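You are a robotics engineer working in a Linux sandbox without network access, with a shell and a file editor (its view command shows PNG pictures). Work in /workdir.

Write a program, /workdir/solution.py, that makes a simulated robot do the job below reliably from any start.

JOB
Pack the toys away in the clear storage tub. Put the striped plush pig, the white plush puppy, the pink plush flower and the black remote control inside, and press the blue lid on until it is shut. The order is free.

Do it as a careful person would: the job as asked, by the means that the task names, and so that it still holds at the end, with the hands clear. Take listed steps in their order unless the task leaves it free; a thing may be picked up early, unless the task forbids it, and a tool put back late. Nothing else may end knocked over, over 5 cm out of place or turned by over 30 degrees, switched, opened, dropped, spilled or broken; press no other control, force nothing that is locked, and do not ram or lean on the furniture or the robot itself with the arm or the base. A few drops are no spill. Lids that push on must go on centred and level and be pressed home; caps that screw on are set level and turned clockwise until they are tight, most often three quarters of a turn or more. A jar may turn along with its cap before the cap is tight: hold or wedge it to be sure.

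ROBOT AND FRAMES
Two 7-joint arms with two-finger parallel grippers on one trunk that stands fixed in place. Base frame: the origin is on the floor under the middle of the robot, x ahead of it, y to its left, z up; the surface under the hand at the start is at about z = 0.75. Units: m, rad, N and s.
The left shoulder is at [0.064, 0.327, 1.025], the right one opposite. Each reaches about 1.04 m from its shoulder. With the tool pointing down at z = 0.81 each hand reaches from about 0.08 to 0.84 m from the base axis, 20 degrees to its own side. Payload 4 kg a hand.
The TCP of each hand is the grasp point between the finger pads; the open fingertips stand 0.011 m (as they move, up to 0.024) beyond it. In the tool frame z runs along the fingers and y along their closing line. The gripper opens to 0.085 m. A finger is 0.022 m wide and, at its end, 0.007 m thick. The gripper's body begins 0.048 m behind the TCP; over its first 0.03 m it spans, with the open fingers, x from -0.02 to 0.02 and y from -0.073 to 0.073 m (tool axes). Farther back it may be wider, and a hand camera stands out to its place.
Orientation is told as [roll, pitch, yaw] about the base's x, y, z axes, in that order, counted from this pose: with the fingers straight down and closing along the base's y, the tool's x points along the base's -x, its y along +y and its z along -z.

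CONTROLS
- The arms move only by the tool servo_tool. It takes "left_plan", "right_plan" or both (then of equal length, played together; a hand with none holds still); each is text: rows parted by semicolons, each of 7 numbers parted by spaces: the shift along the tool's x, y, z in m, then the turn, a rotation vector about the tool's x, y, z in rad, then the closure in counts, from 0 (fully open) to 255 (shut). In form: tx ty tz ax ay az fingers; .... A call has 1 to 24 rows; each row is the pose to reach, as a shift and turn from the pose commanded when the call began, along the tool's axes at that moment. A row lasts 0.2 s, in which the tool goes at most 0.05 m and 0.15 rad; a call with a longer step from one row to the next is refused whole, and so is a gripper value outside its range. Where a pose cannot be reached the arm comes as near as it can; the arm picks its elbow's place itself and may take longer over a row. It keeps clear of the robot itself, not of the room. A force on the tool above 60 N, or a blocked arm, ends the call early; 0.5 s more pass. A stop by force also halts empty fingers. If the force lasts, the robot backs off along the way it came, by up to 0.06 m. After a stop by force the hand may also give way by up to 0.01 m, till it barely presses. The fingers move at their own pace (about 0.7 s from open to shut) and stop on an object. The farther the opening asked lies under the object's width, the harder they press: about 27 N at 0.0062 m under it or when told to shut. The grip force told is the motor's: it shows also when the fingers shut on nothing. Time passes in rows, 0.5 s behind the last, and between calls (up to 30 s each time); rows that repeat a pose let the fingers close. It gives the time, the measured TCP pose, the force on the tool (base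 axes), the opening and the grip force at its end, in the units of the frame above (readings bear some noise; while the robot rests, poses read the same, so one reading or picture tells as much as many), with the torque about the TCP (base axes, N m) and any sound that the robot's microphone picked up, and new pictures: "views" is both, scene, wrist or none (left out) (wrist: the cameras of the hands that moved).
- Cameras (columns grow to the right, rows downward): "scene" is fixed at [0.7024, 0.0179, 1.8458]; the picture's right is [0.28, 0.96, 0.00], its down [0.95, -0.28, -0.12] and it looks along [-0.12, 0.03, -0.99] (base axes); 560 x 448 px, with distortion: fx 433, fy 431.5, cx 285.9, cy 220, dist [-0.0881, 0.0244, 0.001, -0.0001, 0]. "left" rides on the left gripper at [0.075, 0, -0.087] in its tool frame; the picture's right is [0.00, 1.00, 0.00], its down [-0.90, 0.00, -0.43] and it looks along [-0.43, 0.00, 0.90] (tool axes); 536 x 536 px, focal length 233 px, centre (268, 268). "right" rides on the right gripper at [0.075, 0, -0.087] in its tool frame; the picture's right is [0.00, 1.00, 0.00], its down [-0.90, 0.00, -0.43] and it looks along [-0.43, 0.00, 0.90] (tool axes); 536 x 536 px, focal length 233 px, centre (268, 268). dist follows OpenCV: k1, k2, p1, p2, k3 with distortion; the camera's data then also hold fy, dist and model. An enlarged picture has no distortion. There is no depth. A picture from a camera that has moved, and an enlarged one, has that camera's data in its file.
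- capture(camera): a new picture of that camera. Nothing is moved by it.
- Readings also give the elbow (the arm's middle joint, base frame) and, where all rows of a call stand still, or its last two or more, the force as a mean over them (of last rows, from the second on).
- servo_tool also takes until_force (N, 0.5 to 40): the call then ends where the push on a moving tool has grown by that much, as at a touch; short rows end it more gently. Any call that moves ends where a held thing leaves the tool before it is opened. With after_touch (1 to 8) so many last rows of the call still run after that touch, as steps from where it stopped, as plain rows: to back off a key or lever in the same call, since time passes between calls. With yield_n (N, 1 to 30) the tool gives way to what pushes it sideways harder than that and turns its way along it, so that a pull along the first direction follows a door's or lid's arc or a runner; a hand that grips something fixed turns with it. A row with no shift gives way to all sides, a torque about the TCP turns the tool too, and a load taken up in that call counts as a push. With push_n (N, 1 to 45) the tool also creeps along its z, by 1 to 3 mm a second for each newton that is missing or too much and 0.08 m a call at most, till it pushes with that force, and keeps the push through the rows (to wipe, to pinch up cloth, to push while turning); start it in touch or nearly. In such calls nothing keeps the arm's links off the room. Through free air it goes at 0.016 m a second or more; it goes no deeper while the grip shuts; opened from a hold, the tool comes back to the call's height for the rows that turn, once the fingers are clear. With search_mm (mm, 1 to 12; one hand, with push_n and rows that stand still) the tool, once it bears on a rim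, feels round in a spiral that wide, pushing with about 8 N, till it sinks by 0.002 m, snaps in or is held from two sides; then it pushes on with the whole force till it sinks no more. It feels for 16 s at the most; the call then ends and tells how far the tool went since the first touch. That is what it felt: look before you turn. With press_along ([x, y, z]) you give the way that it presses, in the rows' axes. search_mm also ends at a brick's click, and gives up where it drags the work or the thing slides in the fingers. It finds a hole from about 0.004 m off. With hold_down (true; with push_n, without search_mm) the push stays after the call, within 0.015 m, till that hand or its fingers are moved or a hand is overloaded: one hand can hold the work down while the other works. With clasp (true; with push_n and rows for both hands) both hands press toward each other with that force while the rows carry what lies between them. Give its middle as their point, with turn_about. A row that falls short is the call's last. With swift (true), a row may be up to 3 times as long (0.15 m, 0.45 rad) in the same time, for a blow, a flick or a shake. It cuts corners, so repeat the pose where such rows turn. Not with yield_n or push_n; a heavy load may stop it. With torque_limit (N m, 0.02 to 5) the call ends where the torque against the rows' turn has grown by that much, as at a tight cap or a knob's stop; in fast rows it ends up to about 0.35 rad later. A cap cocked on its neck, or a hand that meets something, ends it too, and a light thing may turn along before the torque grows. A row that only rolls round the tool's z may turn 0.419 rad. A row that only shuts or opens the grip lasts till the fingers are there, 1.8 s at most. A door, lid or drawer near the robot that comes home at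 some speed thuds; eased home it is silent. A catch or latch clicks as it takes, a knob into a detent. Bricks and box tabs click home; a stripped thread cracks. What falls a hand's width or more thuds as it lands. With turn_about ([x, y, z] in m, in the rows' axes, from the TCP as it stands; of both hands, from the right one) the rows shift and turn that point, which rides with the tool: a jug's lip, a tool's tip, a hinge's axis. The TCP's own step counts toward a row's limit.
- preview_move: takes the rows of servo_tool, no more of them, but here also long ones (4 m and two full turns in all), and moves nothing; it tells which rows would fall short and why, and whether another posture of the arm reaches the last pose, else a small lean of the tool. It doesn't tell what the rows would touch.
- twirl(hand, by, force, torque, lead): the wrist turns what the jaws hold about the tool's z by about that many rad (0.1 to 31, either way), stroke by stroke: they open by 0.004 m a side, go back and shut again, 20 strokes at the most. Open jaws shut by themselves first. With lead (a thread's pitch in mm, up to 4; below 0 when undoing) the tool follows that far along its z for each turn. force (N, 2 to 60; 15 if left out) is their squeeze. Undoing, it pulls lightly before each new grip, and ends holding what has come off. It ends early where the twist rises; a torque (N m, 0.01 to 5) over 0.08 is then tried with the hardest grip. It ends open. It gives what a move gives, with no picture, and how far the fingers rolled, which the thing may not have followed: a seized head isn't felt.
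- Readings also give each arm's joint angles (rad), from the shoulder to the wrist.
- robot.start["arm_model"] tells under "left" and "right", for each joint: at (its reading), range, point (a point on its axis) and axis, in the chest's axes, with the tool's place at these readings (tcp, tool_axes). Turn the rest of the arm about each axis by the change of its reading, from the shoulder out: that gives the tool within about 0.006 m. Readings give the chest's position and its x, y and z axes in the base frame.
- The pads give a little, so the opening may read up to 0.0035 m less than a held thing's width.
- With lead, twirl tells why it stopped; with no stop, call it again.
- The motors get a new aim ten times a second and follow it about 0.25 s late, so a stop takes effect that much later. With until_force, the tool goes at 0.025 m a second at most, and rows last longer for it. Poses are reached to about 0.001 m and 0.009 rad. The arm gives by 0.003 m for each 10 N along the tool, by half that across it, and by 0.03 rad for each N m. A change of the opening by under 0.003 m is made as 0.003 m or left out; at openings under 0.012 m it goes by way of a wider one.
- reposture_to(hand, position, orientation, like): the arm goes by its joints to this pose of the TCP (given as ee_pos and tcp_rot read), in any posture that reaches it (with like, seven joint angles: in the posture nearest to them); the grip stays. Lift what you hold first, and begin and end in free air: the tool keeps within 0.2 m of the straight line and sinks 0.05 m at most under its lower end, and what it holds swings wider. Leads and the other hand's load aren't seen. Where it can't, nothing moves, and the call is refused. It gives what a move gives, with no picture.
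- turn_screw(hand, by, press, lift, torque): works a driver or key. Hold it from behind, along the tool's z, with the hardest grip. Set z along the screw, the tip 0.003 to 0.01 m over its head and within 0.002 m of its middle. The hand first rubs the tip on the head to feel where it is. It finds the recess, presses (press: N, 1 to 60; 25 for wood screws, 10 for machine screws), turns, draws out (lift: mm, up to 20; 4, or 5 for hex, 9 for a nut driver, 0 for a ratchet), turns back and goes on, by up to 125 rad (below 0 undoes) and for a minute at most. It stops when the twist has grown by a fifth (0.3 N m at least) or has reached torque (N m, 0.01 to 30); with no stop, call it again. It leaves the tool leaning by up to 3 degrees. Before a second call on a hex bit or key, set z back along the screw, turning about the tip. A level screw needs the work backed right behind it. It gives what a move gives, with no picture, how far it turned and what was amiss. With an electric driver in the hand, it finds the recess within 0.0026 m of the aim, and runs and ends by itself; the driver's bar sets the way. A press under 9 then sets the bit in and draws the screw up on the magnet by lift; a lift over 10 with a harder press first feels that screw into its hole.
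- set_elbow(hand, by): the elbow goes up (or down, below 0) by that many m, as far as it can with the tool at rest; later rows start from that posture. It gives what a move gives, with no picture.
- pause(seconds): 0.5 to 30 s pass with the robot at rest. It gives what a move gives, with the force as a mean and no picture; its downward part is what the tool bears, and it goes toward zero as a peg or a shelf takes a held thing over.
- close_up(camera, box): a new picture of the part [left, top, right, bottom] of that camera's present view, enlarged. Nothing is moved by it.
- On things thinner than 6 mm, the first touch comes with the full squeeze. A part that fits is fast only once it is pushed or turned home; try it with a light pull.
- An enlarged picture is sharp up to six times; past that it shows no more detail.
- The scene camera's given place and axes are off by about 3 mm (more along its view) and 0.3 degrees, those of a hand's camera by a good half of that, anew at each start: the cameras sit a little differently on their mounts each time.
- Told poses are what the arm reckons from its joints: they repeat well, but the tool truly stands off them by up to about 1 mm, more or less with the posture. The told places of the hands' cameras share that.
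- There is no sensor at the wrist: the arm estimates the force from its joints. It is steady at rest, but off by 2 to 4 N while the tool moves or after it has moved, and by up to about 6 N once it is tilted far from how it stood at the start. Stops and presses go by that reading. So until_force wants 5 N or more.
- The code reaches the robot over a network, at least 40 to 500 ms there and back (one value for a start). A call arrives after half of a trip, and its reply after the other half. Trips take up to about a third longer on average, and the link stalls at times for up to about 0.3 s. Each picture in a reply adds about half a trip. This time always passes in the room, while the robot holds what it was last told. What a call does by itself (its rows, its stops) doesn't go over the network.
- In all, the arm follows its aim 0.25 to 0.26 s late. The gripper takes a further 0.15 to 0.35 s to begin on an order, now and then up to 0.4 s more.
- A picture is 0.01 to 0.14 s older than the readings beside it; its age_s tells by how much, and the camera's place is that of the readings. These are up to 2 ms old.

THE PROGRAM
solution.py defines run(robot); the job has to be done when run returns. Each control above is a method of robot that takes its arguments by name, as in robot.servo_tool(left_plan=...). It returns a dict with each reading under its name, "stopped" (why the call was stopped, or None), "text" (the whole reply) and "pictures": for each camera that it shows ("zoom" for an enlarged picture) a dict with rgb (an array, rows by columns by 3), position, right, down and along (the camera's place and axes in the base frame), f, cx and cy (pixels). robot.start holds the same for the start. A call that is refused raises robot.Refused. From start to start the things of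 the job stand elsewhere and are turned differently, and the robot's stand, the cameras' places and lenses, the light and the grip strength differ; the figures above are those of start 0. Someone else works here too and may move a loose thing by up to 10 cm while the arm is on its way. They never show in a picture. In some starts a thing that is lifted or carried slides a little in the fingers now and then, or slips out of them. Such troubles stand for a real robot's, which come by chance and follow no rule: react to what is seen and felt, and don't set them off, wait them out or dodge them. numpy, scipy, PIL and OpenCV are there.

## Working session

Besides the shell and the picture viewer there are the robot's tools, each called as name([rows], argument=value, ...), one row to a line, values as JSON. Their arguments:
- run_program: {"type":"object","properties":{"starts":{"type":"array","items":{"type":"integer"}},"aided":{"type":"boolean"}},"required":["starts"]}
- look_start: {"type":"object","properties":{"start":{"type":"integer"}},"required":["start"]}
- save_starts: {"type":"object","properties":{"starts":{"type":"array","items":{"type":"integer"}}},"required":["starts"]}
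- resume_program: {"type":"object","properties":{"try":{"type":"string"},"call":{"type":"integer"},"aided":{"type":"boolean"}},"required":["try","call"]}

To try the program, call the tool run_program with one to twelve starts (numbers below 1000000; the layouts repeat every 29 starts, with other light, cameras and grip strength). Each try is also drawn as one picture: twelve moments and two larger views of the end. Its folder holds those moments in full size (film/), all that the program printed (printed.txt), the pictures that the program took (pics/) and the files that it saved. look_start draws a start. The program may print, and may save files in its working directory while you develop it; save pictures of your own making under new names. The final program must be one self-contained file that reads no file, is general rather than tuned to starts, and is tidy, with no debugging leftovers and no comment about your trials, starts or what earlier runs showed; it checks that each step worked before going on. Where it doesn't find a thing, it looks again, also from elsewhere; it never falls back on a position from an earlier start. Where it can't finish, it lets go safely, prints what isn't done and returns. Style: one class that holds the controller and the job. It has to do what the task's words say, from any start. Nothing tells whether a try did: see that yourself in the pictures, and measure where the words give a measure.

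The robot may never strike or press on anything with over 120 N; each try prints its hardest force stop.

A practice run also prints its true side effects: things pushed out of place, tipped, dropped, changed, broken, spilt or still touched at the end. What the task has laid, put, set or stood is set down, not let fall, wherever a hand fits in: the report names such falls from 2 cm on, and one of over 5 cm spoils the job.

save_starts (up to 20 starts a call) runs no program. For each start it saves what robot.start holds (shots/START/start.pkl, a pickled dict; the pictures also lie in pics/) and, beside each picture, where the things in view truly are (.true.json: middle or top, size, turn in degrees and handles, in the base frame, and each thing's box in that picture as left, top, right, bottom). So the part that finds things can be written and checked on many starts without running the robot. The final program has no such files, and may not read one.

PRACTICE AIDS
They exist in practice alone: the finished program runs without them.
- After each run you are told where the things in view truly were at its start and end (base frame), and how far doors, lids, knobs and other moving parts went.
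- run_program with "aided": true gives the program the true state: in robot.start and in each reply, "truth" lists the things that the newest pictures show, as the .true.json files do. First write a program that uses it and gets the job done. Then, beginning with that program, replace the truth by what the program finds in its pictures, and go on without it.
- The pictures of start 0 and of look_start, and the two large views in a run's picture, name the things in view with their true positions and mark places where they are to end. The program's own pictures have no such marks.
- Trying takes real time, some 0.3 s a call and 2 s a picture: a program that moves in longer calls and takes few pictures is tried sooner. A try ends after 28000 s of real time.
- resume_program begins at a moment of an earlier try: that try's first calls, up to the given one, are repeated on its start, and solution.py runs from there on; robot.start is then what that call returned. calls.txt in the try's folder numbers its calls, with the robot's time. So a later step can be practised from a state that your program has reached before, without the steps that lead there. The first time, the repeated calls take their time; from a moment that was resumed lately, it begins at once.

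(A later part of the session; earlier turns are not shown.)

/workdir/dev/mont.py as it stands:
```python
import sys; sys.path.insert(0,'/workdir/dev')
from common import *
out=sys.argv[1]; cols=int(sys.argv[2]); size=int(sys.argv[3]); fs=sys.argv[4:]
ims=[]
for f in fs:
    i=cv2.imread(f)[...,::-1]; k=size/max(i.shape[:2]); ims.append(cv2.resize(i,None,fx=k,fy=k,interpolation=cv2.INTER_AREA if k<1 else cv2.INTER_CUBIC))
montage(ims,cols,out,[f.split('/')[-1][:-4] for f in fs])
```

```bash
cd /workdir; sed -n 330,660p dev/main.py
```

```text
    @staticmethod
    def slopes(view, mix, cell):
        """Directions of the sharp edges in a mix of log colours, all of about unit strength."""
        sigma = 0.003 / cell
        mixed = cv2.GaussianBlur(view @ np.float32(mix), (0, 0), sigma)
        slope = np.dstack([cv2.Sobel(mixed, -1, *order, scale=sigma / 8) for order in ((0, 1), (1, 0))])
        soft = 2 * cv2.GaussianBlur(slope, (0, 0), 4 * sigma)
        return slope / np.sqrt((slope ** 2 + soft ** 2).sum(2, keepdims=True) + 0.08 ** 2)

    def template(self, name, yaw, cell):
        """A thing drawn on wood: the edges of its two halves, its cells, their hues, the cells round it."""
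        if (name, yaw, cell) not in self.templates:
            _, _, mix, patches = LOOKS[name]
            middle = int((max(np.hypot(*patch[1:3]) + 1.2 * max(patch[3:5]) for patch in patches) + 0.02) / cell)
            drawing = np.full((2 * middle + 1, 2 * middle + 1, 4), (*WOOD, 0), np.uint8)
            around = np.linspace(0, 2 * np.pi, 96, endpoint=False)
            for colour, x, y, length, width, power, turn in patches:
                line = self.radius(1, power, around) * (length * np.cos(around) + 1j * width * np.sin(around))
                line = (line * np.exp(1j * turn) + x + 1j * y) * np.exp(1j * yaw) / cell
                corners = np.int32(np.round(16 * (np.column_stack([line.imag, line.real]) + middle)))
                cv2.fillPoly(drawing, [corners], (*colour, 255), cv2.LINE_AA, 4)
            view = np.log(np.float32(drawing[..., :3]) + 12)
            edges = self.slopes(view, mix, cell)
            edges *= (edges ** 2).sum(2, keepdims=True)
            cells = np.indices(view.shape[:2]) - middle
            left = (cells[1] * np.cos(yaw) > cells[0] * np.sin(yaw))[..., None]
            halves = [half[::-1, ::-1] / norm(half, axis=2).sum() for half in (edges * left, edges * ~left)]
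            inside = cv2.erode(drawing[..., 3], np.ones((3, 3))) > 200
            away = cv2.distanceTransform(np.uint8(drawing[..., 3] < 128), cv2.DIST_L2, 3) * cell
            hues = cv2.GaussianBlur(view, (0, 0), 0.002 / cell)[inside] @ CHROMA.T
            self.templates[name, yaw, cell] = halves, cells[:, inside], hues, cells[:, abs(away - 0.011) < 0.005]
        return self.templates[name, yaw, cell]

    def candidates(self, picture, name, z, area=WORK_AREA, cell=0.003):
        """(score, place) of what looks like the thing at height z by shape and hue, best first."""
        _, symmetry, mix, _ = LOOKS[name]
        view, sight = self.plan_view(picture, z, *area, cell)
        yaws = np.radians(np.arange(0, 360 / symmetry, 10 if symmetry == 1 else 6))
        middle = len(self.template(name, 0, cell)[0][0]) // 2
        padded = [fft.next_fast_len(size + middle, True) for size in sight.shape]
        spectrum = fft.rfft2(self.slopes(view, mix, cell) * sight[..., None], padded, axes=(0, 1))
        fits = np.array([[fft.irfft2((spectrum * fft.rfft2(half, padded, axes=(0, 1))).sum(2), padded)
                          for half in self.template(name, yaw, cell)[0]] for yaw in yaws])
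        fits = np.sqrt(np.maximum(fits, 0).prod(1))[:, middle:middle + len(sight), middle:middle + len(sight.T)]
        shape = fits.max(0)
        peaks = np.argwhere((shape == cv2.dilate(shape, np.ones((9, 9)))) & (shape > 0.15))
        hue = cv2.GaussianBlur(view, (0, 0), 0.002 / cell) @ CHROMA.T
        wooden = (hue[..., 1] < -0.12) & (hue.sum(2) < -0.08) & (hue[..., 0] > -0.1) | (view.min(2) > 5.2)
        loose = {'tub': 3, 'lid': 2.5, 'plant': 2}.get(name, 1)
        redness = (hue[..., 0] - cv2.GaussianBlur(hue[..., 0], (0, 0), 0.008 / cell)) * sight
        last = np.array(sight.shape)[:, None] - 1
        found = []
        for peak in peaks[np.argsort(-shape[tuple(peaks.T)])[:60]]:
            turn = fits[:, peak[0], peak[1]].argmax()
            score, place = shape[tuple(peak)], np.r_[area[0] + peak * cell, yaws[turn]]
            if name == 'remote':
                red, along, turn = max((*self.red_button(redness, peak, yaws[k], cell), k)
                                       for k in (turn, (turn + len(yaws) // 2) % len(yaws)))
                score *= np.clip(red / 0.17, 0.4, 1)
                place = np.r_[place[:2], yaws[turn]] + (red > 0.12) * along * self.toward(yaws[turn])
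                peak = np.int32(np.round((place[:2] - area[0]) / cell))
            _, inside, hues, around = self.template(name, yaws[turn], cell)
            red, blue = (hue[tuple(np.clip(inside + peak[:, None], 0, last))] - hues).T / loose
            alike = np.exp(-0.5 * (((blue - red) / 0.3) ** 2 + ((blue + red) / 0.14) ** 2))
            front = self.toward(place[2])[:2] @ inside > 0
            likeness = np.sqrt(alike[front].mean() * alike[~front].mean())
            on_wood = min(1, 0.3 + wooden[tuple(np.clip(around + peak[:, None], 0, last))].mean())
            found.append((score * likeness * on_wood, place))
        return sorted(found, key=lambda item: -item[0])

    @staticmethod
    def red_button(redness, peak, yaw, cell):
        """How red the remote's button shows, and how far lengthwise from where the outline puts it."""
        along = np.arange(-0.018, 0.019, 0.001)
        local = along[:, None] + complex(*RED_BUTTON) + 1j * np.arange(-0.006, 0.007, 0.002)
        cells = complex(*peak) + local * np.exp(1j * yaw) / cell
        red = ndimage.map_coordinates(redness, [cells.real, cells.imag], order=1).max(1)
        return red.max(), along[red >= red.max() - 0.05].mean()

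    def trace(self, picture, name, place, z):
        """Fits the outline of the rim or the lid at height z; gives (score, place)."""
        cell, low = 0.001, place[:2] - 0.17
        view, sight = self.plan_view(picture, z, low, low + 0.34, cell)
        around = np.linspace(0, 2 * np.pi, 120, endpoint=False)
        line = self.radius(*OUTLINES[name], around) * np.exp(1j * around)
        outward = 1j * (np.roll(line, 1) - np.roll(line, -1))
        outward /= abs(outward)

        def sample(image, guess, offset):
            points = ((line + offset * outward) * np.exp(1j * guess[2]) + complex(*guess[:2] - low)) / cell
            return ndimage.map_coordinates(image, [points.real, points.imag], order=1, mode='nearest')

        for sigma in (0.003, 0.0012):
            mixed = cv2.GaussianBlur(view @ np.float32(LOOKS[name][2]), (0, 0), sigma / cell)
            seen = sample(np.float32(sight), place, 0) > 0.5

            def misfit(guess):
                contrast = sample(mixed, guess, -sigma) - sample(mixed, guess, sigma)
                return -np.tanh(contrast[seen] / 0.4).sum() / max(seen.sum(), 60)

            simplex = np.vstack([place, place + np.diag([sigma, sigma, 10 * sigma])])
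            best = optimize.minimize(misfit, place, method='Nelder-Mead',
                                     options={'initial_simplex': simplex, 'xatol': 5e-5, 'fatol': 1e-4})
            place = best.x
        return -best.fun, place

    def in_tub(self, place, margin=0.0):
        x, y, yaw = self.places['tub']
        local = complex(place[0] - x, place[1] - y) * np.exp(-1j * yaw)
        return abs(local) < self.radius(*OUTLINES['tub'], np.angle(local)) + margin

    def spot(self, picture, name, near=None, z=None, strict=False):
        """Likely places of a thing in a picture, best first; toys in the tub don't count."""
        z = z or LOOKS[name][0]
        if near is None:
            found = self.candidates(picture, name, z)
        else:
            reach = 0.3 if name in OUTLINES else 0.22
            found = self.candidates(picture, name, z, (near[:2] - reach, near[:2] + reach), 0.002)
        if name in OUTLINES:
            found = [self.trace(picture, name, place, z) for _, place in found[:3]]
            found.sort(key=lambda item: -item[0])
        else:
            found = [item for item in found if self.possible(name, item[1])]
        return [place for score, place in found if score > SURE[name] * (
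            1 if strict or near is not None and norm(place[:2] - near[:2]) > 0.02 else 0.5)]

    def possible(self, name, place):
        """No other thing stands at the place; for a toy that has been moved, the table has changed there."""
        for other, known in self.places.items():
            if other == 'tub':
                if self.in_tub(place, 0.03 if name in self.packed - self.slipped else -0.02):
                    return False
            elif other != name and norm(place[:2] - known[:2]) < 0.045:
                return False
        return name not in self.packed | self.slipped or self.change(place) > 0.08

    def change(self, place):
        """How much the scene camera's view of a place differs from its first."""
        first, now = (self.plan_view(picture, TABLE + 0.02, place[:2] - 0.02, place[:2] + 0.02, 0.004)[0]
                      for picture in (self.first_scene, self.scene))
        return abs(now - first).mean()

    def watch(self, name, near, z):
        """Where the scene camera sees the rim or the lid near a place, as the hands reckon; or None."""
        found = self.spot(self.enlarged(self.point(near, z), 0.19), name, near, z)
        return found[0] + self.bias if found else None

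    def survey(self):
        """Looks over the table with both arms out of the way."""
        for hand in ('right', 'left'):
            self.park(hand)
        self.scene = self.picture('scene')
        self.first_scene = self.first_scene or self.scene
        self.places = {name: self.places[name] for name in OUTLINES if name in self.places}
        for name in ('tub', 'lid', 'plant', 'puppy', 'flower', 'pig', 'remote'):
            for place in self.spot(self.scene, name)[:1]:
                self.places[name] = place

    def guesses(self, name):
        """Places to try for a thing: where it was last, then from the scene camera, then from above."""
        if name in self.places:
            yield self.places[name]
        self.survey()
        yield from self.spot(self.scene, name)[:3]
        if name in self.packed:
            return
        for hand, x, y in (('left', 0.45, 0.3), ('right', 0.45, -0.25), ('left', 0.55, 0.0)):
            self.rise(hand)
            self.swing(hand, np.array([x, y, 1.12]), self.downward(self.bearing(hand, (x, y)), 0.45))
            found = self.spot(self.picture(hand), name)[:2]
            self.park(hand)
            yield from found

    def find(self, hand, name):
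        """Brings a hand to just short of the tub or the lid and measures it from there."""
        for place in self.guesses(name):
            for _ in range(3):
                self.overlook(hand, place)
                found = self.spot(self.picture(hand), name, place)
                if not found:
                    break
                expected, place = place, found[0]
                self.places[name] = place
                if norm(place[:2] - expected[:2]) < 0.03:
                    return place
        raise RuntimeError(f'the {name} was not found')

    def overlook(self, hand, place):
        """Takes a hand to where its camera looks down on a place."""
        bearing = self.bearing(hand, place)
        for lean in (0.45, 0.3, 0.15, 0):
            tcp, axes = self.point(place, 0.99) - 0.35 * lean * self.toward(bearing), self.downward(bearing, lean)
            if norm(tcp - WRIST_LENGTH * axes[:, 2] - self.arms[hand]['points'][1]) > 0.31:
                break
        self.rise(hand)
        self.swing(hand, tcp, axes)

    def refresh(self, picture, name):
        """Updates the place of a thing if the picture shows it well."""
        if name in self.places and norm(self.places[name][:2] - picture['position'][:2]) < 0.25:
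            found = self.spot(picture, name, self.places[name])
            if found:
                self.places[name] = found[0]

    # Toys

    def plan_grasp(self, name, place):
        """The most natural pose that takes a toy with the hand clear of its neighbours."""
        along, lead, count, opening, usual = GRASPS[name]
        options = []
        for k, skew, lean, roll in product(range(count), (0, -0.2, 0.2), np.arange(-0.25, 0.9, 0.1),
                                           (0, -0.15, 0.15, -0.3, 0.3, -0.5, 0.5)):
            heading = place[2] + 2 * np.pi * k / count + skew
            axes = self.downward(heading, lean, roll)
            tcp = (self.point(place, TABLE + 0.003 + self.tip_drop(axes, opening))
                   + along * self.toward(place[2]) + lead * self.toward(heading))
            if self.within_reach('left', tcp, axes):
                twist = abs(self.wrap(heading - self.bearing('left', tcp)))
                options.append((abs(lean - usual) + 2.5 * abs(roll) + 2 * abs(skew) + 0.3 * twist, tcp, axes))
        best, least = None, np.inf
        for cost, tcp, axes in sorted(options, key=lambda option: option[0]):
            if cost > least:
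                break
            gap = min(self.clearance(tcp - back * axes[:, 2], axes, opening, {name}) for back in (0, 0.04))
            cost += 80 * max(0, 0.008 - gap)
            if cost < least and self.posture('left', tcp, axes) is not None:
                best, least = (tcp, axes), cost
        return best

    def hover(self, tcp, axes):
        self.rise('left')
        self.swing('left', tcp + 0.17 * UP - 0.14 * self.point(axes[:, 2], 0), axes)

    def approach(self, name):
        """Hovers over a toy until the hand's camera sees it as expected; gives the grasp, or None."""
        self.grip('left', 0.085)
        for place in self.guesses(name):
            grasp = self.plan_grasp(name, place)
            for _ in range(4):
                if grasp is None:
                    break
                self.hover(*grasp)
                picture = self.picture('left')
                found = self.spot(picture, name, place, strict=name not in self.slipped)
                if not found:
                    break
                self.places[name] = found[0]
                for other in ('tub', 'plant'):
                    self.refresh(picture, other)
                grasp = self.plan_grasp(name, found[0])
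                if grasp and norm(found[0][:2] - place[:2]) < 0.025:
                    if np.trace(grasp[1] @ self.pose('left')[1].T) < 2.7:
                        self.hover(*grasp)
                    return grasp
                place = found[0]
        self.places.pop(name, None)
        return None

    def pick(self, name, tcp, axes, wary):
        """Takes a toy and lifts it; gives the height and lean it was taken at, or None."""
        opening, place = GRASPS[name][3], self.places[name]
        self.opening['left'] = opening
        self.move('left', tcp - 0.055 * axes[:, 2], axes)
        seen = self.spot(self.picture('left'), name, place)
        if wary and not any(norm(other[:2] - place[:2]) < 0.012 for other in seen[:2]):
            self.places[name] = seen[0] if seen else place
            return None
        self.move('left', tcp, axes, step=0.005, until_force=12)
        if self.pose('left')[0][2] > tcp[2] + 0.008:
            return None
        # The fingertips swing down as they close, so the hand goes up by as much.
        rows, now = [], opening
        for closer in (0.072, 0.055, 0.0):
            if closer < opening:
                lift = UP * (self.tip_drop(axes, closer or 0.025) - self.tip_drop(axes, opening))
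                rows += [(lift, np.zeros(3), now), (lift, np.zeros(3), closer)]
                now = closer
        self.servo('left', rows)
        height = self.pose('left')[0][2]
        if self.width('left') < EMPTY_GRIP:
            self.shift('left', 0.004 * UP)
            self.grip('left', opening)
            return None
        self.rise('left', 0.99)
        return height, axes

    def plan_slot(self, name, height, taken, forward):
        """The pose that lays a toy, held as it was taken, into its place in the tub."""
        along, across, bed, roll, _ = SLOTS[name]
        tub = self.places['tub']
        heading = self.bearing('left', tub) + self.wrap(tub[2] - self.bearing('left', tub), np.pi / 2)
        along *= {'pig': self.stick_side, 'puppy': forward}.get(name, 1)
        tcp = self.point(tub, height + bed) + along * self.toward(heading) + across * self.toward(heading + np.pi / 2)
        lean = np.clip(np.arcsin(taken[2, 0]), 0, 0.4) + (0.1 if name == 'puppy' else 0)
        while lean < 0.7 and not self.within_reach('left', tcp, self.downward(heading, lean, roll)):
            lean += 0.05
        return tcp, self.downward(heading, lean, roll)

    def stow(self, name, height, taken):
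        """Lays the held toy into the tub; tells whether it was still in the hand by then."""
        forward = np.sign(taken[:, 0] @ self.toward(self.places[name][2]))
        if name == 'remote':
            self.stick_side = forward
        for last in (False, False, True):
            if not self.holds('left'):
                return False
            tub = self.find('left', 'tub')
            tcp, axes = self.plan_slot(name, height, taken, forward)
            for goal in (self.point(tcp - 0.03 * axes[:, 2], 0.96), self.point(tcp, 0.9)):
                if self.holds('left'):
                    self.move('left', goal, axes)
            score, seen = self.trace(self.picture('left'), 'tub', tub, RIM)
            if self.holds('left') and (last or score > 0.15 and norm(seen[:2] - tub[:2]) < 0.015):
                self.move('left', tcp, axes, step=0.005, until_force=8)
                if self.pose('left')[0][2] < tcp[2] + 0.025:
                    break
        if not self.holds('left'):
            return False
        self.release(SLOTS[name][4])
        return True

    def release(self, opening):
        """Lets a toy go and draws back; one that comes along between the fingers is laid down again."""
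        back = -0.07 * self.pose('left')[1][:, 2]
        for _ in range(4):
            self.grip('left', opening)
            self.shift('left', back, step=0.015)
            self.grip('left', 0)
            if not self.holds('left'):
```

```bash
cd /workdir; sed -n 660,960p dev/main.py; cat dev/mk.sh; cat dev/wrap.py; cat dev/r2.py
```

```text
            if not self.holds('left'):
                return self.rise('left')
            self.shift('left', -back, step=0.005, until_force=8)
            opening = min(opening + 0.012, 0.085)
        raise RuntimeError('a toy clings to the fingers')

    def pack(self, name):
        """Brings a toy into the tub. One that slips out over it counts as packed unless seen outside."""
        before = None
        for _ in range(7):
            grasp = self.approach(name)
            if grasp is None:
                break
            self.packed.discard(name)
            wary = before is None or norm(self.places[name][:2] - before[:2]) > 0.008
            before = self.places[name]
            held = self.pick(name, *grasp, wary)
            if held:
                laid = self.stow(name, *held)
                del self.places[name]
                if self.in_tub(self.pose('left')[0], 0.06):
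                    self.packed.add(name)
                if laid:
                    break
                self.slipped.add(name)
        self.slipped.discard(name)
        if name not in self.packed:
            raise RuntimeError(f'the {name} could not be taken')

    def pack_toys(self):
        self.survey()
        for name in GRASPS:
            self.pack(name)
        self.survey()
        for name in GRASPS:
            if name in self.places:
                self.pack(name)

    # Lid

    def find_edges(self):
        """The x of the table's near edge and the y of its right edge."""
        self.swing('right', np.array([0.33, -0.3, 1.1]), self.downward(0, 0.2))
        cell, low = 0.002, np.array([0.1, -0.65])
        view, sight = self.plan_view(self.picture('right'), TABLE, low, (0.65, -0.15), cell)
        wood = cv2.GaussianBlur(view[..., 0] - view[..., 2], (0, 0), 1)
        along, across = np.where(sight, np.gradient(wood), 0)
        right = np.median(across, axis=0).argmax()
        near = np.percentile(along[:, right:], 60, axis=1).argmax()
        self.edges = low + cell * np.array([near, right])

    def lid_pose(self, heading, short=0.0, z=LID_SEATED - LID_THICKNESS / 2):
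        """The level hand whose shut fingertips just touch the edge of the lid, `short` of its seat."""
        tub = self.places['tub']
        back = self.radius(*OUTLINES['lid'], heading - tub[2]) + self.tip_length(0) + short
        return self.point(tub, z) - back * self.toward(heading), self.level(heading)

    def plan_lid(self):
        """The heading with which the right hand best lays the lid on the tub."""
        tub = self.places['tub']
        bearing = self.bearing('right', tub)
        options = []
        for heading in bearing + np.radians(np.arange(-35, 60, 2.5)):
            tcp, axes = self.lid_pose(heading)
            if all(self.within_reach('right', tcp - back * axes[:, 2], axes) for back in (0, 0.08)):
                gap = min(self.clearance(tcp - back * axes[:, 2], axes, 0.03, {'tub'}) for back in (0, 0.04))
                cost = abs(self.wrap(heading - tub[2], np.pi / 2)) + 0.7 * abs(heading - bearing - 0.3)
                options.append((cost + 100 * max(0, 0.02 - gap), heading))
        if not options:
            raise RuntimeError('the tub is out of reach')
        return min(options)[1]

    def over_tips(self, point, axes):
        """The TCP that has the open fingertips at a point."""
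        return point + self.tip_drop(axes, 0.085) * UP - self.tip_length(0.085) * self.point(axes[:, 2], 0)

    def push_down(self, hand, force):
        """The options that make a call push straight down with this force."""
        return {'push_n': force, 'press_along': list(-self.pose(hand)[1][2])}

    def touch_lid(self, hand, z, aside, least_lean):
        """Sets both fingertips on the lid's top, expected at height z; tells whether they met it."""
        place = self.places['lid']
        for lean in np.arange(least_lean, 0.9, 0.05):
            axes = self.downward(self.bearing(hand, place) + aside, lean)
            tcp = self.over_tips(self.point(place, z), axes)
            if self.within_reach(hand, tcp + 0.04 * UP, axes):
                break
        self.opening[hand] = 0.085
        self.move(hand, tcp + 0.04 * UP, axes)
        self.move(hand, tcp + 0.015 * UP, axes, step=0.005, until_force=10)
        return not self.shift(hand, -0.027 * UP, step=0.003, until_force=6)

    def bear(self, hand, force):
        self.servo(hand, [(np.zeros(3), np.zeros(3), 0.085)] * 5, **self.push_down(hand, force))

    def drag_lid(self, way, turn):
        """Slides and turns the lid on the table under both fingertips."""
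        if self.touch_lid('right', TABLE + LID_THICKNESS, -turn / 2, -0.15):
            self.bear('right', 12)
            self.shift('right', way, turn * UP, step=0.018, **self.push_down('right', 12))
            self.places['lid'] = self.places['lid'] + [*way[:2], turn]
        self.shift('right', 0.04 * UP)

    def push_lid(self, distance):
        """Pushes the lid along y by its edge: under a finger's weight its skirt catches on the table's trim."""
        place, ahead = self.places['lid'], np.sign(distance) * np.array([0, 1.0, 0])
        angles = np.array([-0.38, 0.38]) - ahead[1] * np.pi / 2
        one, other = (self.radius(*OUTLINES['lid'], angle - place[2]) * self.toward(angle) for angle in angles)
        outward = np.arctan2(one[0] - other[0], other[1] - one[1])
        axes = self.downward(outward, 0.2)
        tcp = self.over_tips(self.point(place, TABLE + 0.0035) + (one + other) / 2 + 0.01 * self.toward(outward), axes)
        self.opening['right'] = 0.085
        self.move('right', tcp - 0.015 * ahead + 0.035 * UP, axes)
        if self.move('right', tcp - 0.015 * ahead, axes, step=0.005, until_force=10):
            self.move('right', tcp + abs(distance) * ahead, axes, step=0.01)
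            self.places['lid'] = place + distance * np.array([0, 1, 0])
        self.shift('right', 0.04 * UP - 0.01 * ahead, step=0.02)

    def first_leg(self, place, way):
        """The whole way for the lid if that clears the plant, else the start of the better way round it."""
        def room(leg):
            parts = np.linspace(0.2, 1, 9)[:, None]
            path = place[:2] + np.vstack([parts * leg, leg + parts * (way - leg)])[:, :2]
            return min(0.2, norm(path - self.places['plant'][:2], axis=1).min())

        return max((way, way * [0, 1, 0], way * [1, 0, 0]), key=room) if 'plant' in self.places else way

    def bring_lid_to_edge(self, skew):
        """Slides the lid until it stands out over the table's right edge; gives the heading to take it with."""
        for _ in range(8):
            place = self.find('right', 'lid')
            turn = self.wrap(LID_HEADING - skew - place[2], np.pi / 2)
            way = self.point(self.edges + [0.21, 0.16] - place[:2], 0)
            if abs(way[0]) < 0.04 and way[1] > -0.1 and abs(turn) < 0.17:
                reach = self.radius(*OUTLINES['lid'], skew) - LID_BITE
                rest = self.edges[1] + reach * np.sin(LID_HEADING - turn) - 0.025 - place[1]
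                if abs(rest) < 0.008:
                    return LID_HEADING - turn
                self.push_lid(rest)
            elif way[1] > 0.033:
                self.push_lid(way[1])
            else:
                self.drag_lid(self.first_leg(place, way), turn)
        raise RuntimeError('the lid could not be slid to the edge')

    def take_lid(self, heading):
        """Takes the lid by its faces at the table's edge; tells whether it is held."""
        place = self.places['lid']
        ahead, axes = self.toward(heading), self.level(heading)
        back = self.radius(*OUTLINES['lid'], heading - place[2]) + self.tip_length(LID_THICKNESS) - LID_BITE
        tcp = self.point(place, TABLE + LID_THICKNESS / 2) - back * ahead
        self.opening['right'] = 0.04
        self.swing('right', tcp - 0.045 * ahead + 0.19 * UP, axes, LEVEL_POSTURE)
        self.move('right', tcp - 0.045 * ahead, axes)
        seen = self.watch('lid', place, LOOKS['lid'][0])
        if seen is not None and norm(seen[:2] - place[:2]) > 0.02:
            self.places['lid'] = seen
            return False
        self.move('right', tcp, axes, step=0.005, until_force=10)
        self.grip('right', 0)
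        if self.holds('right'):
            self.shift('right', 0.03 * UP, step=0.015)
        if self.holds('right'):
            return True
        self.grip('right', 0.04)
        self.shift('right', -0.05 * ahead, step=0.02)
        return False

    def lay_lid(self, heading):
        """Carries the lid to the tub and lays it on the rim, a little short so the lower finger fits."""
        tcp, axes = self.lid_pose(heading, LID_SHORT - LID_BITE)
        start, halfway = self.pose('right'), self.level((heading + LID_HEADING) / 2)
        wrist = self.point(self.arms['right']['points'][1] + 0.4 * self.toward(0), 0.93)
        way = [(start[0] + [0.05, 0.07, 0.11], start[1]), (wrist + WRIST_LENGTH * halfway[:, 2], halfway),
               (self.point(tcp, 0.96), axes)]
        for goal in way:
            arrived = self.move('right', *goal)
            if not self.holds('right'):
                return False
        if not arrived:
            for goal in (way[1], way[0], start):
                self.move('right', *goal)
            raise RuntimeError('the arm could not bring the lid to the tub')
        want = self.places['tub'] - LID_SHORT * axes[:, 2]
        for lift in (0.04, 0.014, 0.014):
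            self.move('right', tcp + lift * UP, axes, step=0.015)
            if not self.holds('right'):
                return False
            lid = self.watch('lid', want, tcp[2] + lift - LID_DROOP)
            if lid is not None:
                spin = Rotation.from_rotvec(self.wrap(want[2] - lid[2], np.pi / 2) * UP)
                tcp = self.point(want, tcp[2]) + spin.apply(tcp - self.point(lid, tcp[2]))
                axes = spin.as_matrix() @ axes
        self.move('right', tcp, axes, step=0.005)
        self.grip('right', 0.03)
        self.move('right', tcp - (LID_BITE + 0.015) * axes[:, 2], axes, step=0.01)
        return True

    def slide_lid(self):
        """Pushes the laid lid by its edge until it lies right over the rim."""
        tub, ahead = self.places['tub'], self.pose('right')[1][:, 2]
        heading = np.arctan2(ahead[1], ahead[0])
        self.grip('right', 0)
        self.move('right', *self.lid_pose(heading, 0.008), step=0.004, until_force=10)
        lid = self.watch('lid', tub, RIM + 0.003)
        rest = 0.008 if lid is None else np.clip(self.point(tub - lid, 0) @ ahead, 0, 0.016)
        self.shift('right', rest * ahead, step=0.003, until_force=10)
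        self.shift('right', -0.03 * ahead, step=0.015)

    def work_in(self, way, turn, widest):
        """Turns, slides and circles the lid under a light touch, till it sinks away into its seat."""
        self.shift('left', -0.002 * UP)
        self.shift('left', way, turn * UP, step=0.003)
        if not self.snapped:
            spiral = [widest * np.sin(k * np.pi / 24) * self.toward(k * np.pi / 3) for k in range(1, 25)]
            self.servo('left', [(shift, np.zeros(3), 0.085) for shift in spiral])

    def press_lid(self):
        """Presses the lid until it has snapped home; False if it isn't on the tub."""
        self.park('right')
        for widest in (0.006, 0.009, 0.012, 0.009, 0.006):
            self.park('left')
            tub, lid = self.places['tub'], self.watch('lid', self.places['tub'], RIM + 0.002)
            if lid is None or not self.in_tub(lid, -0.03):
                return False
            self.places['lid'] = lid
            turn = self.wrap(tub[2] - lid[2], np.pi / 2)
            self.overlook('left', lid)
            if self.touch_lid('left', LID_SEATED, -turn / 2, 0.1):
                if not self.snapped:
                    self.work_in(self.point(tub - lid, 0), turn, widest)
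                for force in (15, 22, 28):
                    self.bear('left', force)
            self.shift('left', 0.06 * UP)
            if self.snapped:
                return True
        raise RuntimeError('the lid did not snap home')

    def close_tub(self):
        tub = self.find('left', 'tub')
        self.park('left')
        rim = self.watch('tub', tub, RIM)
        self.bias = np.zeros(3) if rim is None else self.point(tub - rim, 0)
        self.find_edges()
        for _ in range(5):
            if self.take_lid(self.bring_lid_to_edge(self.plan_lid() - self.places['tub'][2])):
                rim = self.watch('tub', self.places['tub'], RIM)
                self.places['tub'] = self.places['tub'] if rim is None else rim
                if self.lay_lid(self.plan_lid()):
                    self.slide_lid()
                if self.press_lid():
                    return
        raise RuntimeError('the lid could not be laid on the tub')

    # The job

    def let_go(self):
        """Sets down whatever a hand still holds and takes both hands away."""
        for hand in PARKED:
            if self.holds(hand):
                self.shift(hand, (TABLE - self.pose(hand)[0][2]) * UP, step=0.005, until_force=8)
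                self.grip(hand, 0.06)
                self.shift(hand, -0.05 * self.pose(hand)[1][:, 2])
            self.rise(hand)

    def run(self):
        try:
            self.pack_toys()
            self.close_tub()
        except (RuntimeError, self.robot.Refused) as trouble:
            print('Stopped:', trouble)
        self.let_go()
        undone = [f'the {name} is not in the tub' for name in GRASPS if name not in self.packed]
        undone += [] if self.snapped else ['the lid is not shut']
        print('Not done: ' + ', '.join(undone) if undone else 'The toys are in the tub and the lid is shut.')


def run(robot):
    Packer(robot).run()
#!/bin/bash
cat /workdir/dev/main.py /workdir/dev/wrap.py $1 > /workdir/solution.py


# ---------------- development wrapper ----------------
import time as _time, pickle as _pickle, json as _json
np.set_printoptions(precision=4, suppress=True, linewidth=170)
_N = {'plush puppy': 'puppy', 'plush flower': 'flower', 'striped plush pig': 'pig', 'remote control': 'remote',
      'storage tub': 'tub', 'tub lid': 'lid', 'artificial plant': 'plant'}
class Spy:
    def __init__(s, r):
        s.r = r; s.start = r.start; s.Refused = r.Refused; s.n = 0; s.T = {}; s.t = 0; s.log = []; s.note(r.start)
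    def note(s, out):
        for t in out.get('truth') or []:
            if t['name'] in _N and 'centre' in t:
                n = _N[t['name']]; o = s.T.get(n)
                if o and norm(np.subtract(o['centre'], t['centre'])) > 0.004:
                    print(f'    ~ {n} {o["centre"]} -> {t["centre"]} yaw {t.get("yaw")} tilt {t.get("tilt")} top {t.get("top_z")}')
                if not o or norm(np.subtract(o['centre'], t['centre'])) > 0.004: s.T[n] = t
                s.T['_' + n] = t
            if t['name'] in ('drive stick', 'light button') and abs(t['now']) > (3 if 'stick' in t['name'] else 0.0005): print('    !', t['name'], t['now'])
    def __getattr__(s, name):
        def f(**k):
            s.n += 1
            try: out = getattr(s.r, name)(**k)
            except s.Refused as e:
                print(f'[{s.n}] {name} REFUSED {str(e)[:200]}'); raise
            if name in ('servo_tool', 'reposture_to'):
                h = k.get('hand') or ('left' if 'left_plan' in k else 'right')
                ex = [l.replace('the force on the tool changed by as much as was asked; the commanded pose now lies on the row', 'TOUCH#').split('#')[0][:140] for l in out['text'].split('\n') if l and not l.startswith(('stops so far', 'hardest press', 'left_', 'right_', 'chest', 'time', 'left joints', 'right joints', 'truth'))]
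                print(f'[{s.n}] {out["time"]:.0f}s {name[:5]} {h[0]} {out[h+"_ee_pos"]} w {out[h+"_gripper_width"]} F {out[h+"_contact_force"]}', str(np.round(out[h + '_joint angles'], 1).tolist()).replace(',', '') + ' e%.2f' % out[h + '_elbow'][2] if name[0] == 'r' or h == 'right' else '', ex or '')
            else: print(f'[{s.n}] {name} {k}', [l for l in out['text'].split('\n') if 'heard' in l] or '')
            s.note(out)
            if name in ('capture', 'close_up'):
                s.log.append(dict(n=s.n, truth=out.get('truth'), w={h: out.get(h + '_gripper_width') for h in ('left', 'right')}))
            return out
        return f
class Dev(Packer):
    def err(s, name, p):
        t = s.robot.T.get('_' + name)
        if not t: return ''
        e = 'err mm %s' % np.round(1e3 * (p[:2] - t['centre'][:2]), 1)
        if 'yaw' in t: e += ' %.1f deg' % np.degrees(s.wrap(p[2] - np.radians(t['yaw']), 2 * np.pi / LOOKS[name][1]))
        return e + (' z %s tilt %s' % (t['centre'][2], t.get('tilt')) if name == 'lid' else '')
    def candidates(s, pic, name, *a):
        f = super().candidates(pic, name, *a)
        print('    cand', name, ' '.join('%.2f%s' % (sc, np.round(p, 3)) for sc, p in f[:2]), s.err(name, f[0][1]) if f else '')
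        return f
    def bear(s, *a):
        super().bear(*a); o = s.robot.T; print('    bear', a[1], 'lid', o.get('_lid', {}).get('centre'), o.get('_lid', {}).get('yaw'), 'tub', o.get('_tub', {}).get('centre'), o.get('_tub', {}).get('yaw'))
    def change(s, place):
        r = super().change(place)
        if r > 0.05: print('    change', place[:2], '%.2f' % r)
        return r
    def watch(s, name, near, z):
        r = super().watch(name, near, z); print('    watch', name, r, '' if r is None else s.err(name, r), 'tub', s.places['tub']); return r
    def trace(s, pic, name, place, z, *a, **k):
        f = super().trace(pic, name, place, z, *a, **k)
        if f[0] > 0.35 or pic['position'][2] < 1.04: print('    trace' if pic['position'][2] > 1.04 else '    lowtrc', name, '%.2f' % f[0], f[1], s.err(name, f[1]))
        return f
for _m in [m for m in vars(Packer) if m in ('pick', 'stow', 'release', 'find', 'approach', 'find_edges', 'drag_lid', 'push_lid', 'plan_lid', 'take_lid', 'lay_lid', 'press_lid', 'survey', 'slide_lid', 'plan_grasp')]:
    def _w(m):
        def f(s, *a, **k):
            if m != 'plan_grasp': print('==', m, [x for x in a if np.isscalar(x)])
            r = getattr(Packer, m)(s, *a, **k)
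            if m == 'plan_grasp' and r: print('    plan', r[0], 'head %.2f lean %.2f roll %.2f' % (np.arctan2(r[1][1, 0], r[1][0, 0]), np.arcsin(r[1][2, 0]), np.arcsin(r[1][2, 1])), 'gap %.3f' % s.clearance(*r, GRASPS[a[0]][3], {a[0]}))
            if m in ('take_lid', 'plan_lid', 'lay_lid'): print('   ->', r)
            if m == 'find_edges': print('   ->', s.edges)
            return r
        return f
    setattr(Dev, _m, _w(_m))
def run(robot):
    logged(robot, lambda spy: Dev(spy).run())
def logged(robot, job):
    import contextlib, traceback
    spy = Spy(robot)
    with open('log.txt', 'w') as f, contextlib.redirect_stdout(f):
        try: job(spy)
        except Exception: traceback.print_exc(file=f); print('CRASH')
    _json.dump(spy.log, open('truthlog.json', 'w'))
    L = open('log.txt').read().split('\n')
    print('picks', sum(l.startswith('== pick') for l in L), 'surveys', sum(l.startswith('== survey') for l in L), 'stowlooks', sum(l.startswith("== find ['left") for l in L), 'drags', sum(l.startswith('== drag') for l in L), 'pushes', sum(l.startswith('== push') for l in L), 'presses', sum('bear 22' in l for l in L), 'takes', sum(l.startswith('== take') for l in L), 'stick', sum('!' in l for l in L), 'refused', sum('REFUSED' in l for l in L), 'lost', sum('left the tool' in l for l in L), 'short', sum('out of reach' in l for l in L), '|', ' '.join(l for l in L[-4:] if not l.startswith(('[', ' '))))

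def resumed(robot, start, **places):
    st = _pickle.load(open('/workdir/shots/%d/start.pkl' % start, 'rb'))
    spy = robot if isinstance(robot, Spy) else Spy(robot); spy.start = st; d = Dev(spy); d.state = spy.pause(seconds=0.5); d.scene = d.picture('scene')
    d.packed = set(GRASPS); d.places = {k: np.array(v, float) for k, v in places.items()}
    return d
def pulltest(d, heading, far=True):
    spy = d.robot; spy.capture(camera='scene'); t = spy.T['_lid']; c = np.array(t['centre']); ax = d.level(heading); a = ax[:, 2]
    g = c - (d.radius(*OUTLINES['lid'], heading - np.radians(t['yaw'])) + 0.0238 - 0.0045) * a
    if far: d.swing('right', g - 0.05 * a + 0.1 * UP, ax, d.posture('right', g, ax, (0.8, 1.2, -0.5, 1.0, 0.6, -1.2, 1.9)))
    d.opening['right'] = 0.028; d.move('right', g - 0.025 * a, ax); d.move('right', g, ax, step=0.006); d.grip('right', 0)
    d.shift('right', 0.015 * UP, step=0.005); out = spy.capture(camera='right'); w = d.width('right')
    T = {t['name']: t for t in out['truth'] if 'centre' in t}; l, b = T.get('tub lid', {}), T.get('storage tub', {})
    print('PULL', 'w', w, 'lid', l.get('centre'), l.get('tilt'), 'tub', b.get('centre'), b.get('tilt'), 'LATCHED' if b.get('tilt', 0) > 1 else 'NOT LATCHED')
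    d.shift('right', -0.015 * UP, step=0.005); d.grip('right', 0.028); d.shift('right', -0.025 * a)
    return b.get('tilt', 0) > 1
class Dropper(Dev):
    """lets each toy fall once, somewhere on its way"""
    def stow(s, name, height, taken):
        if not hasattr(s,'rng'):
            s.rng=np.random.default_rng(int(abs(s.first_scene['rgb'].astype(int).sum()))); s.todo={'remote', s.rng.choice(['flower','pig','puppy'])}
        if name in s.todo and s.holds('left'):
            s.todo.discard(name); forward = np.sign(taken[:, 0] @ s.toward(s.places[name][2]))
            if name == 'remote': s.stick_side = forward
            tub=s.find('left','tub')
            if s.holds('left'):
                tcp,axes=s.plan_slot(name,height,taken,forward); here,now=s.pose('left'); f=s.rng.uniform(0.15,0.8)
                turn=Rotation.from_matrix(axes@now.T).as_rotvec()
                s.shift('left',f*(s.point(tcp-0.03*axes[:,2],0.96)-here),f*turn)
                print('DROP',name,round(f,2),'rel',np.round(s.pose('left')[0][:2]-tub[:2],3)); s.grip('left',0.085); s.robot.pause(seconds=1); s.grip('left',0)
        return super().stow(name,height,taken)
def run(robot):
    logged(robot, lambda spy: Dropper(spy).run()); print(' ; '.join(l.strip() for l in open('log.txt') if l.startswith('DROP')))
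```

```bash
cd /workdir; ls runs/053_start40 runs/053_start40/pics | head -80; sed -n 1,90p runs/053_start40/log.txt | cut -c1-190
```

```text
runs/053_start40:
calls.txt
film
film.png
log.txt
pics
printed.txt
solution.py
truthlog.json

runs/053_start40/pics:
000_left.json
000_left.png
000_right.json
000_right.png
000_scene.json
000_scene.png
005_scene.json
005_scene.png
009_left.json
009_left.png
011_left.json
011_left.png
018_left.json
018_left.png
027_scene.json
027_scene.png
030_left.json
030_left.png
035_left.json
035_left.png
037_left.json
037_left.png
044_left.json
044_left.png
048_left.json
048_left.png
059_left.json
059_left.png
061_left.json
061_left.png
068_left.json
068_left.png
076_scene.json
076_scene.png
079_left.json
079_left.png
081_left.json
081_left.png
087_left.json
087_left.png
090_left.json
090_left.png
100_left.json
100_left.png
103_left.json
103_left.png
109_left.json
109_left.png
112_left.json
112_left.png
120_scene.json
120_scene.png
123_left.json
123_left.png
127_scene.json
127_scene.png
129_left.json
129_left.png
132_left.json
132_left.png
135_zoom.json
135_zoom.png
137_right.json
137_right.png
139_right.json
139_right.png
149_right.json
149_right.png
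157_right.json
== survey []
[1] 8s repos r [0.2002, -0.6498, 1.1001] w 0.0851 F [0.8, 1.1, -1.6] [-1.0 0.1 0.1 1.6 -0.0 1.5 -0.0] e1.44 
[2] 17s repos l [0.1998, 0.6995, 1.0997] w 0.0851 F [0.3, 0.7, 0.5] [-1.2 0.2 0.0 1.5 -0.0 1.5 0.0] e1.44 
[3] capture {'camera': 'scene'} 
    cand tub 0.69[0.603 0.367 1.466] 0.35[0.402 0.184 0.105] err mm [-7. -1.] 2.0 deg
    trace tub 0.74 [0.6036 0.3675 1.4393] err mm [-6.4 -0.5] 0.5 deg
    cand lid 0.67[ 0.693 -0.257  0.   ] 0.14[ 0.699 -0.206  1.466] 
    trace lid 0.61 [ 0.6946 -0.2585  0.006 ] 
    trace lid 0.61 [ 0.6946 -0.2584  1.5771] 
    cand plant 0.36[0.573 0.133 2.443] 0.19[0.549 0.16  5.585] 
    cand puppy 0.50[0.729 0.133 0.   ] 0.18[ 0.711 -0.452  6.109] err mm [-11.   2.]
    cand flower 0.57[0.588 0.001 0.628] 0.07[0.714 0.13  0.   ] err mm [-4.  0.]
    cand pig 0.35[ 0.393 -0.053  4.538] 0.14[ 0.384 -0.11   1.396] err mm [-7.  1.]
    cand remote 0.28[0.364 0.125 1.92 ] 0.10[ 0.414 -0.044  4.363] err mm [-6.1 -2.3] 6.0 deg
== approach ['remote']
[4] 20s servo l [0.1999, 0.6995, 1.0999] w 0.0851 F [0.1, 0.7, 0.3]  
    plan [0.3639 0.1247 0.7724] head -1.22 lean 0.25 roll 0.00 gap 0.088
[5] 25s repos l [0.3516, 0.1573, 0.9427] w 0.0851 F [-0.3, 1.2, -0.1] [0.2 0.1 -0.2 2.2 -0.2 0.7 1.0] e1.44 
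[6] capture {'camera': 'left'} 
    cand remote 0.34[0.371 0.127 1.92 ] 0.23[0.371 0.126 1.745] err mm [1.1 0.4] 6.0 deg
    cand plant 0.28[0.573 0.133 2.269] 0.15[0.553 0.153 5.411] err mm [-10.  -1.] -101.0 deg
    plan [0.3711 0.1274 0.7724] head -1.22 lean 0.25 roll 0.00 gap 0.084
== pick ['remote', True]
[7] 27s servo l [0.3662, 0.1405, 0.8248] w 0.0652 F [-0.7, 0.9, 0.3]  
[8] capture {'camera': 'left'} 
    cand remote 0.27[0.37  0.129 1.745] 0.08[0.375 0.131 5.236] err mm [-0.4  2.1] -4.0 deg
[9] 30s servo l [0.3722, 0.1272, 0.7729] w 0.0652 F [0.9, 2.8, 1.1]  
[10] 33s servo l [0.3724, 0.1271, 0.7795] w 0.0317 F [-0.5, 1.1, 3.3]  
    ~ remote [0.37, 0.127, 0.761] -> [0.374, 0.128, 0.761] yaw 109.0 tilt 0 top None
[11] 35s servo l [0.3574, 0.1655, 0.9895] w 0.0317 F [0.2, 1.2, -0.8]  
    ~ remote [0.374, 0.128, 0.761] -> [0.359, 0.166, 0.971] yaw 108.0 tilt 0 top None
== find ['left', 'tub']
[12] 39s repos l [0.447, 0.3561, 0.9897] w 0.0317 F [-0.3, 1.6, -0.4] [-0.0 -0.0 0.1 2.2 0.0 0.5 -0.0] e1.45 
    ~ remote [0.359, 0.166, 0.971] -> [0.451, 0.357, 0.972] yaw -177.0 tilt 11 top None
[13] capture {'camera': 'left'} 
    cand tub 0.63[0.608 0.367 1.466] 0.27[0.614 0.397 1.361] err mm [-2.4 -0.5] 2.0 deg
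    trace tub 0.80 [0.6088 0.3669 1.4397] err mm [-1.2 -1.1] 0.5 deg
[14] 40s servo l [0.4724, 0.3524, 0.9844] w 0.0317 F [0.2, 1.2, -0.1]  
    ~ remote [0.451, 0.357, 0.972] -> [0.475, 0.353, 0.967] yaw -179.0 tilt 9 top None
DROP remote 0.17 rel [-0.136 -0.014]
[15] 42s servo l [0.4724, 0.3524, 0.9845] w 0.0851 F [-0.7, 0.9, 0.8]  ['heard: thud, click, click']
    ~ remote [0.475, 0.353, 0.967] -> [0.392, 0.398, 0.769] yaw -2.0 tilt 90 top None
[16] pause {'seconds': 1} 
[17] 46s servo l [0.4724, 0.3524, 0.9845] w 0.0 F [-1.0, 0.9, 1.0]  
== stow ['remote', np.float64(0.7795)]
== approach ['remote']
[18] 48s servo l [0.4724, 0.3524, 0.9845] w 0.0851 F [-0.8, 1.0, 1.0]  
== survey []
[19] 52s repos l [0.1999, 0.7001, 1.1005] w 0.0851 F [0.6, -0.5, -0.3] [-1.2 0.2 0.1 1.5 -0.0 1.5 0.0] e1.44 
[20] capture {'camera': 'scene'} 
    cand tub 0.70[0.603 0.367 1.466] 0.35[0.399 0.184 0.105] err mm [-7. -1.] 2.0 deg
    trace tub 0.74 [0.6037 0.3675 1.4425] err mm [-6.3 -0.5] 0.6 deg
    cand lid 0.67[ 0.693 -0.257  0.   ] 0.15[ 0.699 -0.206  1.466] 
    trace lid 0.61 [ 0.6946 -0.2585  0.0048] 
    trace lid 0.61 [ 0.6946 -0.2583  1.5751] 
    cand plant 0.35[0.573 0.133 2.443] 0.18[0.549 0.157 5.585] err mm [-10.  -1.] -91.0 deg
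    cand puppy 0.49[0.729 0.133 0.   ] 0.19[ 0.714 -0.452  6.109] err mm [-11.   2.]
    cand flower 0.59[0.588 0.001 0.628] 0.07[0.714 0.13  0.   ] err mm [-4.  0.]
    cand pig 0.35[ 0.393 -0.053  4.538] 0.14[ 0.384 -0.11   1.396] err mm [-7.  1.]
    cand remote 0.13[0.384 0.397 0.   ] 0.10[ 0.414 -0.044  4.363] err mm [-8. -1.] 2.0 deg
    change [0.384 0.397] 0.43
    change [0.414 0.397] 0.42
    change [0.36 0.4 ] 0.47
    change [0.432 0.418] 0.20
    cand remote 0.13[0.384 0.397 0.   ] 0.10[ 0.414 -0.044  4.363] err mm [-8. -1.] 2.0 deg
    change [0.384 0.397] 0.43
    change [0.414 0.397] 0.42
    change [0.36 0.4 ] 0.47
    change [0.432 0.418] 0.20
    plan [0.384  0.397  0.7717] head 0.00 lean 0.15 roll 0.00 gap 0.030
[21] 58s repos l [0.3634, 0.3971, 0.9417] w 0.0851 F [-0.3, 1.4, 0.9] [-0.3 0.1 -0.1 2.2 -0.0 0.7 0.3] e1.45 
[22] capture {'camera': 'left'} 
    cand remote 0.13[0.414 0.397 0.   ] 0.10[0.39  0.395 3.316] err mm [22. -1.] 2.0 deg
    change [0.414 0.397] 0.42
    change [0.39  0.395] 0.43
    change [0.37  0.395] 0.46
    change [0.346 0.401] 0.44
    change [0.438 0.391] 0.43
    change [0.442 0.403] 0.35
    change [0.466 0.391] 0.13
    change [0.356 0.419] 0.22
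    change [0.338 0.431] 0.09
    change [0.408 0.357] 0.09
    change [0.434 0.423] 0.14
    change [0.314 0.385] 0.10
== approach ['flower']
[23] 59s servo l [0.3634, 0.3971, 0.9418] w 0.0851 F [-0.3, 1.4, 0.1]  
    plan [ 0.5977 -0.0061  0.7664] head -0.63 lean 0.25 roll 0.00 gap 0.017
[24] 60s servo l [0.3593, 0.3967, 0.9703] w 0.0851 F [0.1, 0.5, 0.0]  
[25] 63s repos l [0.5694, 0.0137, 0.9362] w 0.0851 F [0.3, 1.7, 0.4] [0.5 0.6 -0.0 1.4 0.0 0.9 0.1] e1.37 
```

```bash
cd /workdir; python3 dev/mont.py /tmp/a.png 3 536 runs/053_start40/pics/027_scene.png runs/053_start40/pics/030_left.png runs/053_start40/pics/011_left.png; ls runs
```

```text
002_start0
003_start0
004_start0
005_start0
006_start0
007_start0
008_start0
009_start0
010_start0
011_start0
012_start0
013_start0
014_start0
015_start0
016_start0
017_start0
018_start0
019_start0
020_start2
021_start2
022_start2
026_start0
027_start0
028_start0
029_start0
030_start0
031_start0
032_start0
033_start0
034_start0
035_start1
035_start2
035_start3
035_start4
036_start10
036_start3
036_start4
036_start5
036_start6
036_start7
036_start8
036_start9
037_start8
038_start8
039_start8
040_start10
040_start11
040_start12
040_start13
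040_start3
040_start5
040_start7
040_start8
041_start14
041_start15
041_start16
041_start17
041_start18
041_start19
041_start29
041_start5
042_start16
043_start16
044_start16
045_start16
046_start29
047_start5
048_start16
048_start29
048_start30
048_start31
048_start33
048_start35
048_start38
048_start5
049_start38
050_start30
051_start16
052_start16
053_start32
053_start34
053_start36
053_start37
053_start39
053_start40
053_start41
053_start42
```

View /tmp/a.png

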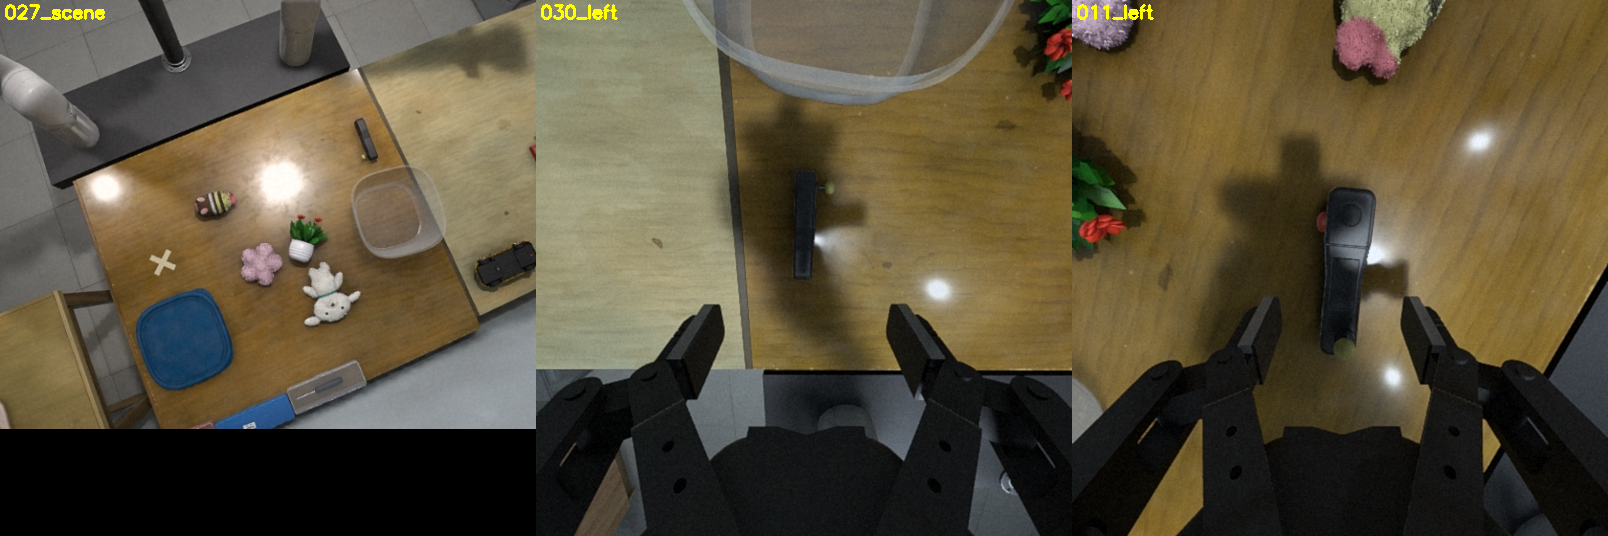

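```bash
cd /workdir; cp dev/main.py dev/main_v4.py; cat dev/ed.py; sed -n 1,40p dev/t16.py; cat runs/053_start40/pics/030_left.json | head -30; grep -l "left the tool" runs/*/log.txt
```

```text
class Ed:
    def __init__(s,f='/workdir/dev/main.py'): s.f=f; s.s=open(f).read()
    def rep(s,a,b,new):
        assert s.s.count(a)==1,(a,s.s.count(a))
        i=s.s.index(a); j=s.s.index(b,i); s.s=s.s[:i]+new+s.s[j:]
    def sub(s,a,new):
        assert s.s.count(a)==1,(a,s.s.count(a))
        s.s=s.s.replace(a,new)
    def save(s):
        import ast; ast.parse(s.s); open(s.f,'w').write(s.s)
from data import *
import functools
@functools.cache
def campos(p): return json.load(open(p[:-4]+".json"))["position"]
norm_xy=lambda d:np.hypot(*(d["place"][:2]-campos(d["p"])[:2]))
D=pickle.load(open('v/cands.pkl','rb'))
for name in('remote','pig','flower','puppy'):
  for cam in('scene','hover','close'):
    S=[d for d in D if d['name']==name and (d['cam']=='scene' if cam=='scene' else d['cam']=='left' and (d['h']>1.0)==(cam=='hover')) and not d['intub'] and not d['held'] and not d['other']]
    if not S: continue
    b={}
    for d in S:
        if d['e']<0.03 and d['p'] not in b and (cam=='scene' or norm_xy(d)<0.09): b[d['p']]=d
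    T=list(b.values()); F=[d for d in S if d['e']>0.09 and not(d['p'].startswith('shots') and d['place'][0]<0.62)]
    if not T: continue
    print(name,cam,len(T),np.percentile([d['score'] for d in T],[0,3,10,50]).round(2),'err',np.percentile([d['e']*1e3 for d in T],[50,90,100]).round(),'flips',sum(d['dy']>0.4 for d in T),'| false',len(F),np.percentile([d['score'] for d in F] or [0],[50,90,98,100]).round(2))
    if name=='remote':
        f=lambda d:(d['p'][5:-4].replace('pics/','').replace('start',''),round(float(d['score']),2),round(d['e']*1e3),d['place'][:2].round(2).tolist())
        print('   low',[f(d) for d in sorted(T,key=lambda d:d['score'])[:4]]); print('   err',[f(d) for d in sorted(T,key=lambda d:-d['e']-d['dy'])[:3]]); print('   false',[f(d) for d in sorted(F,key=lambda d:-d['score'])[:5]])
{"position": [0.4239, 0.3967, 1.0384], "right": [0.001, -1.0, -0.0016], "down": [-0.9568, -0.0014, 0.2909], "along": [-0.2909, 0.0012, -0.9568], "f": 233.3, "cx": 268.0, "cy": 268.0, "age_s": 0.018}runs/039_start8/log.txt
runs/040_start5/log.txt
runs/040_start7/log.txt
runs/041_start14/log.txt
runs/041_start17/log.txt
runs/042_start16/log.txt
runs/048_start30/log.txt
runs/048_start38/log.txt
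```

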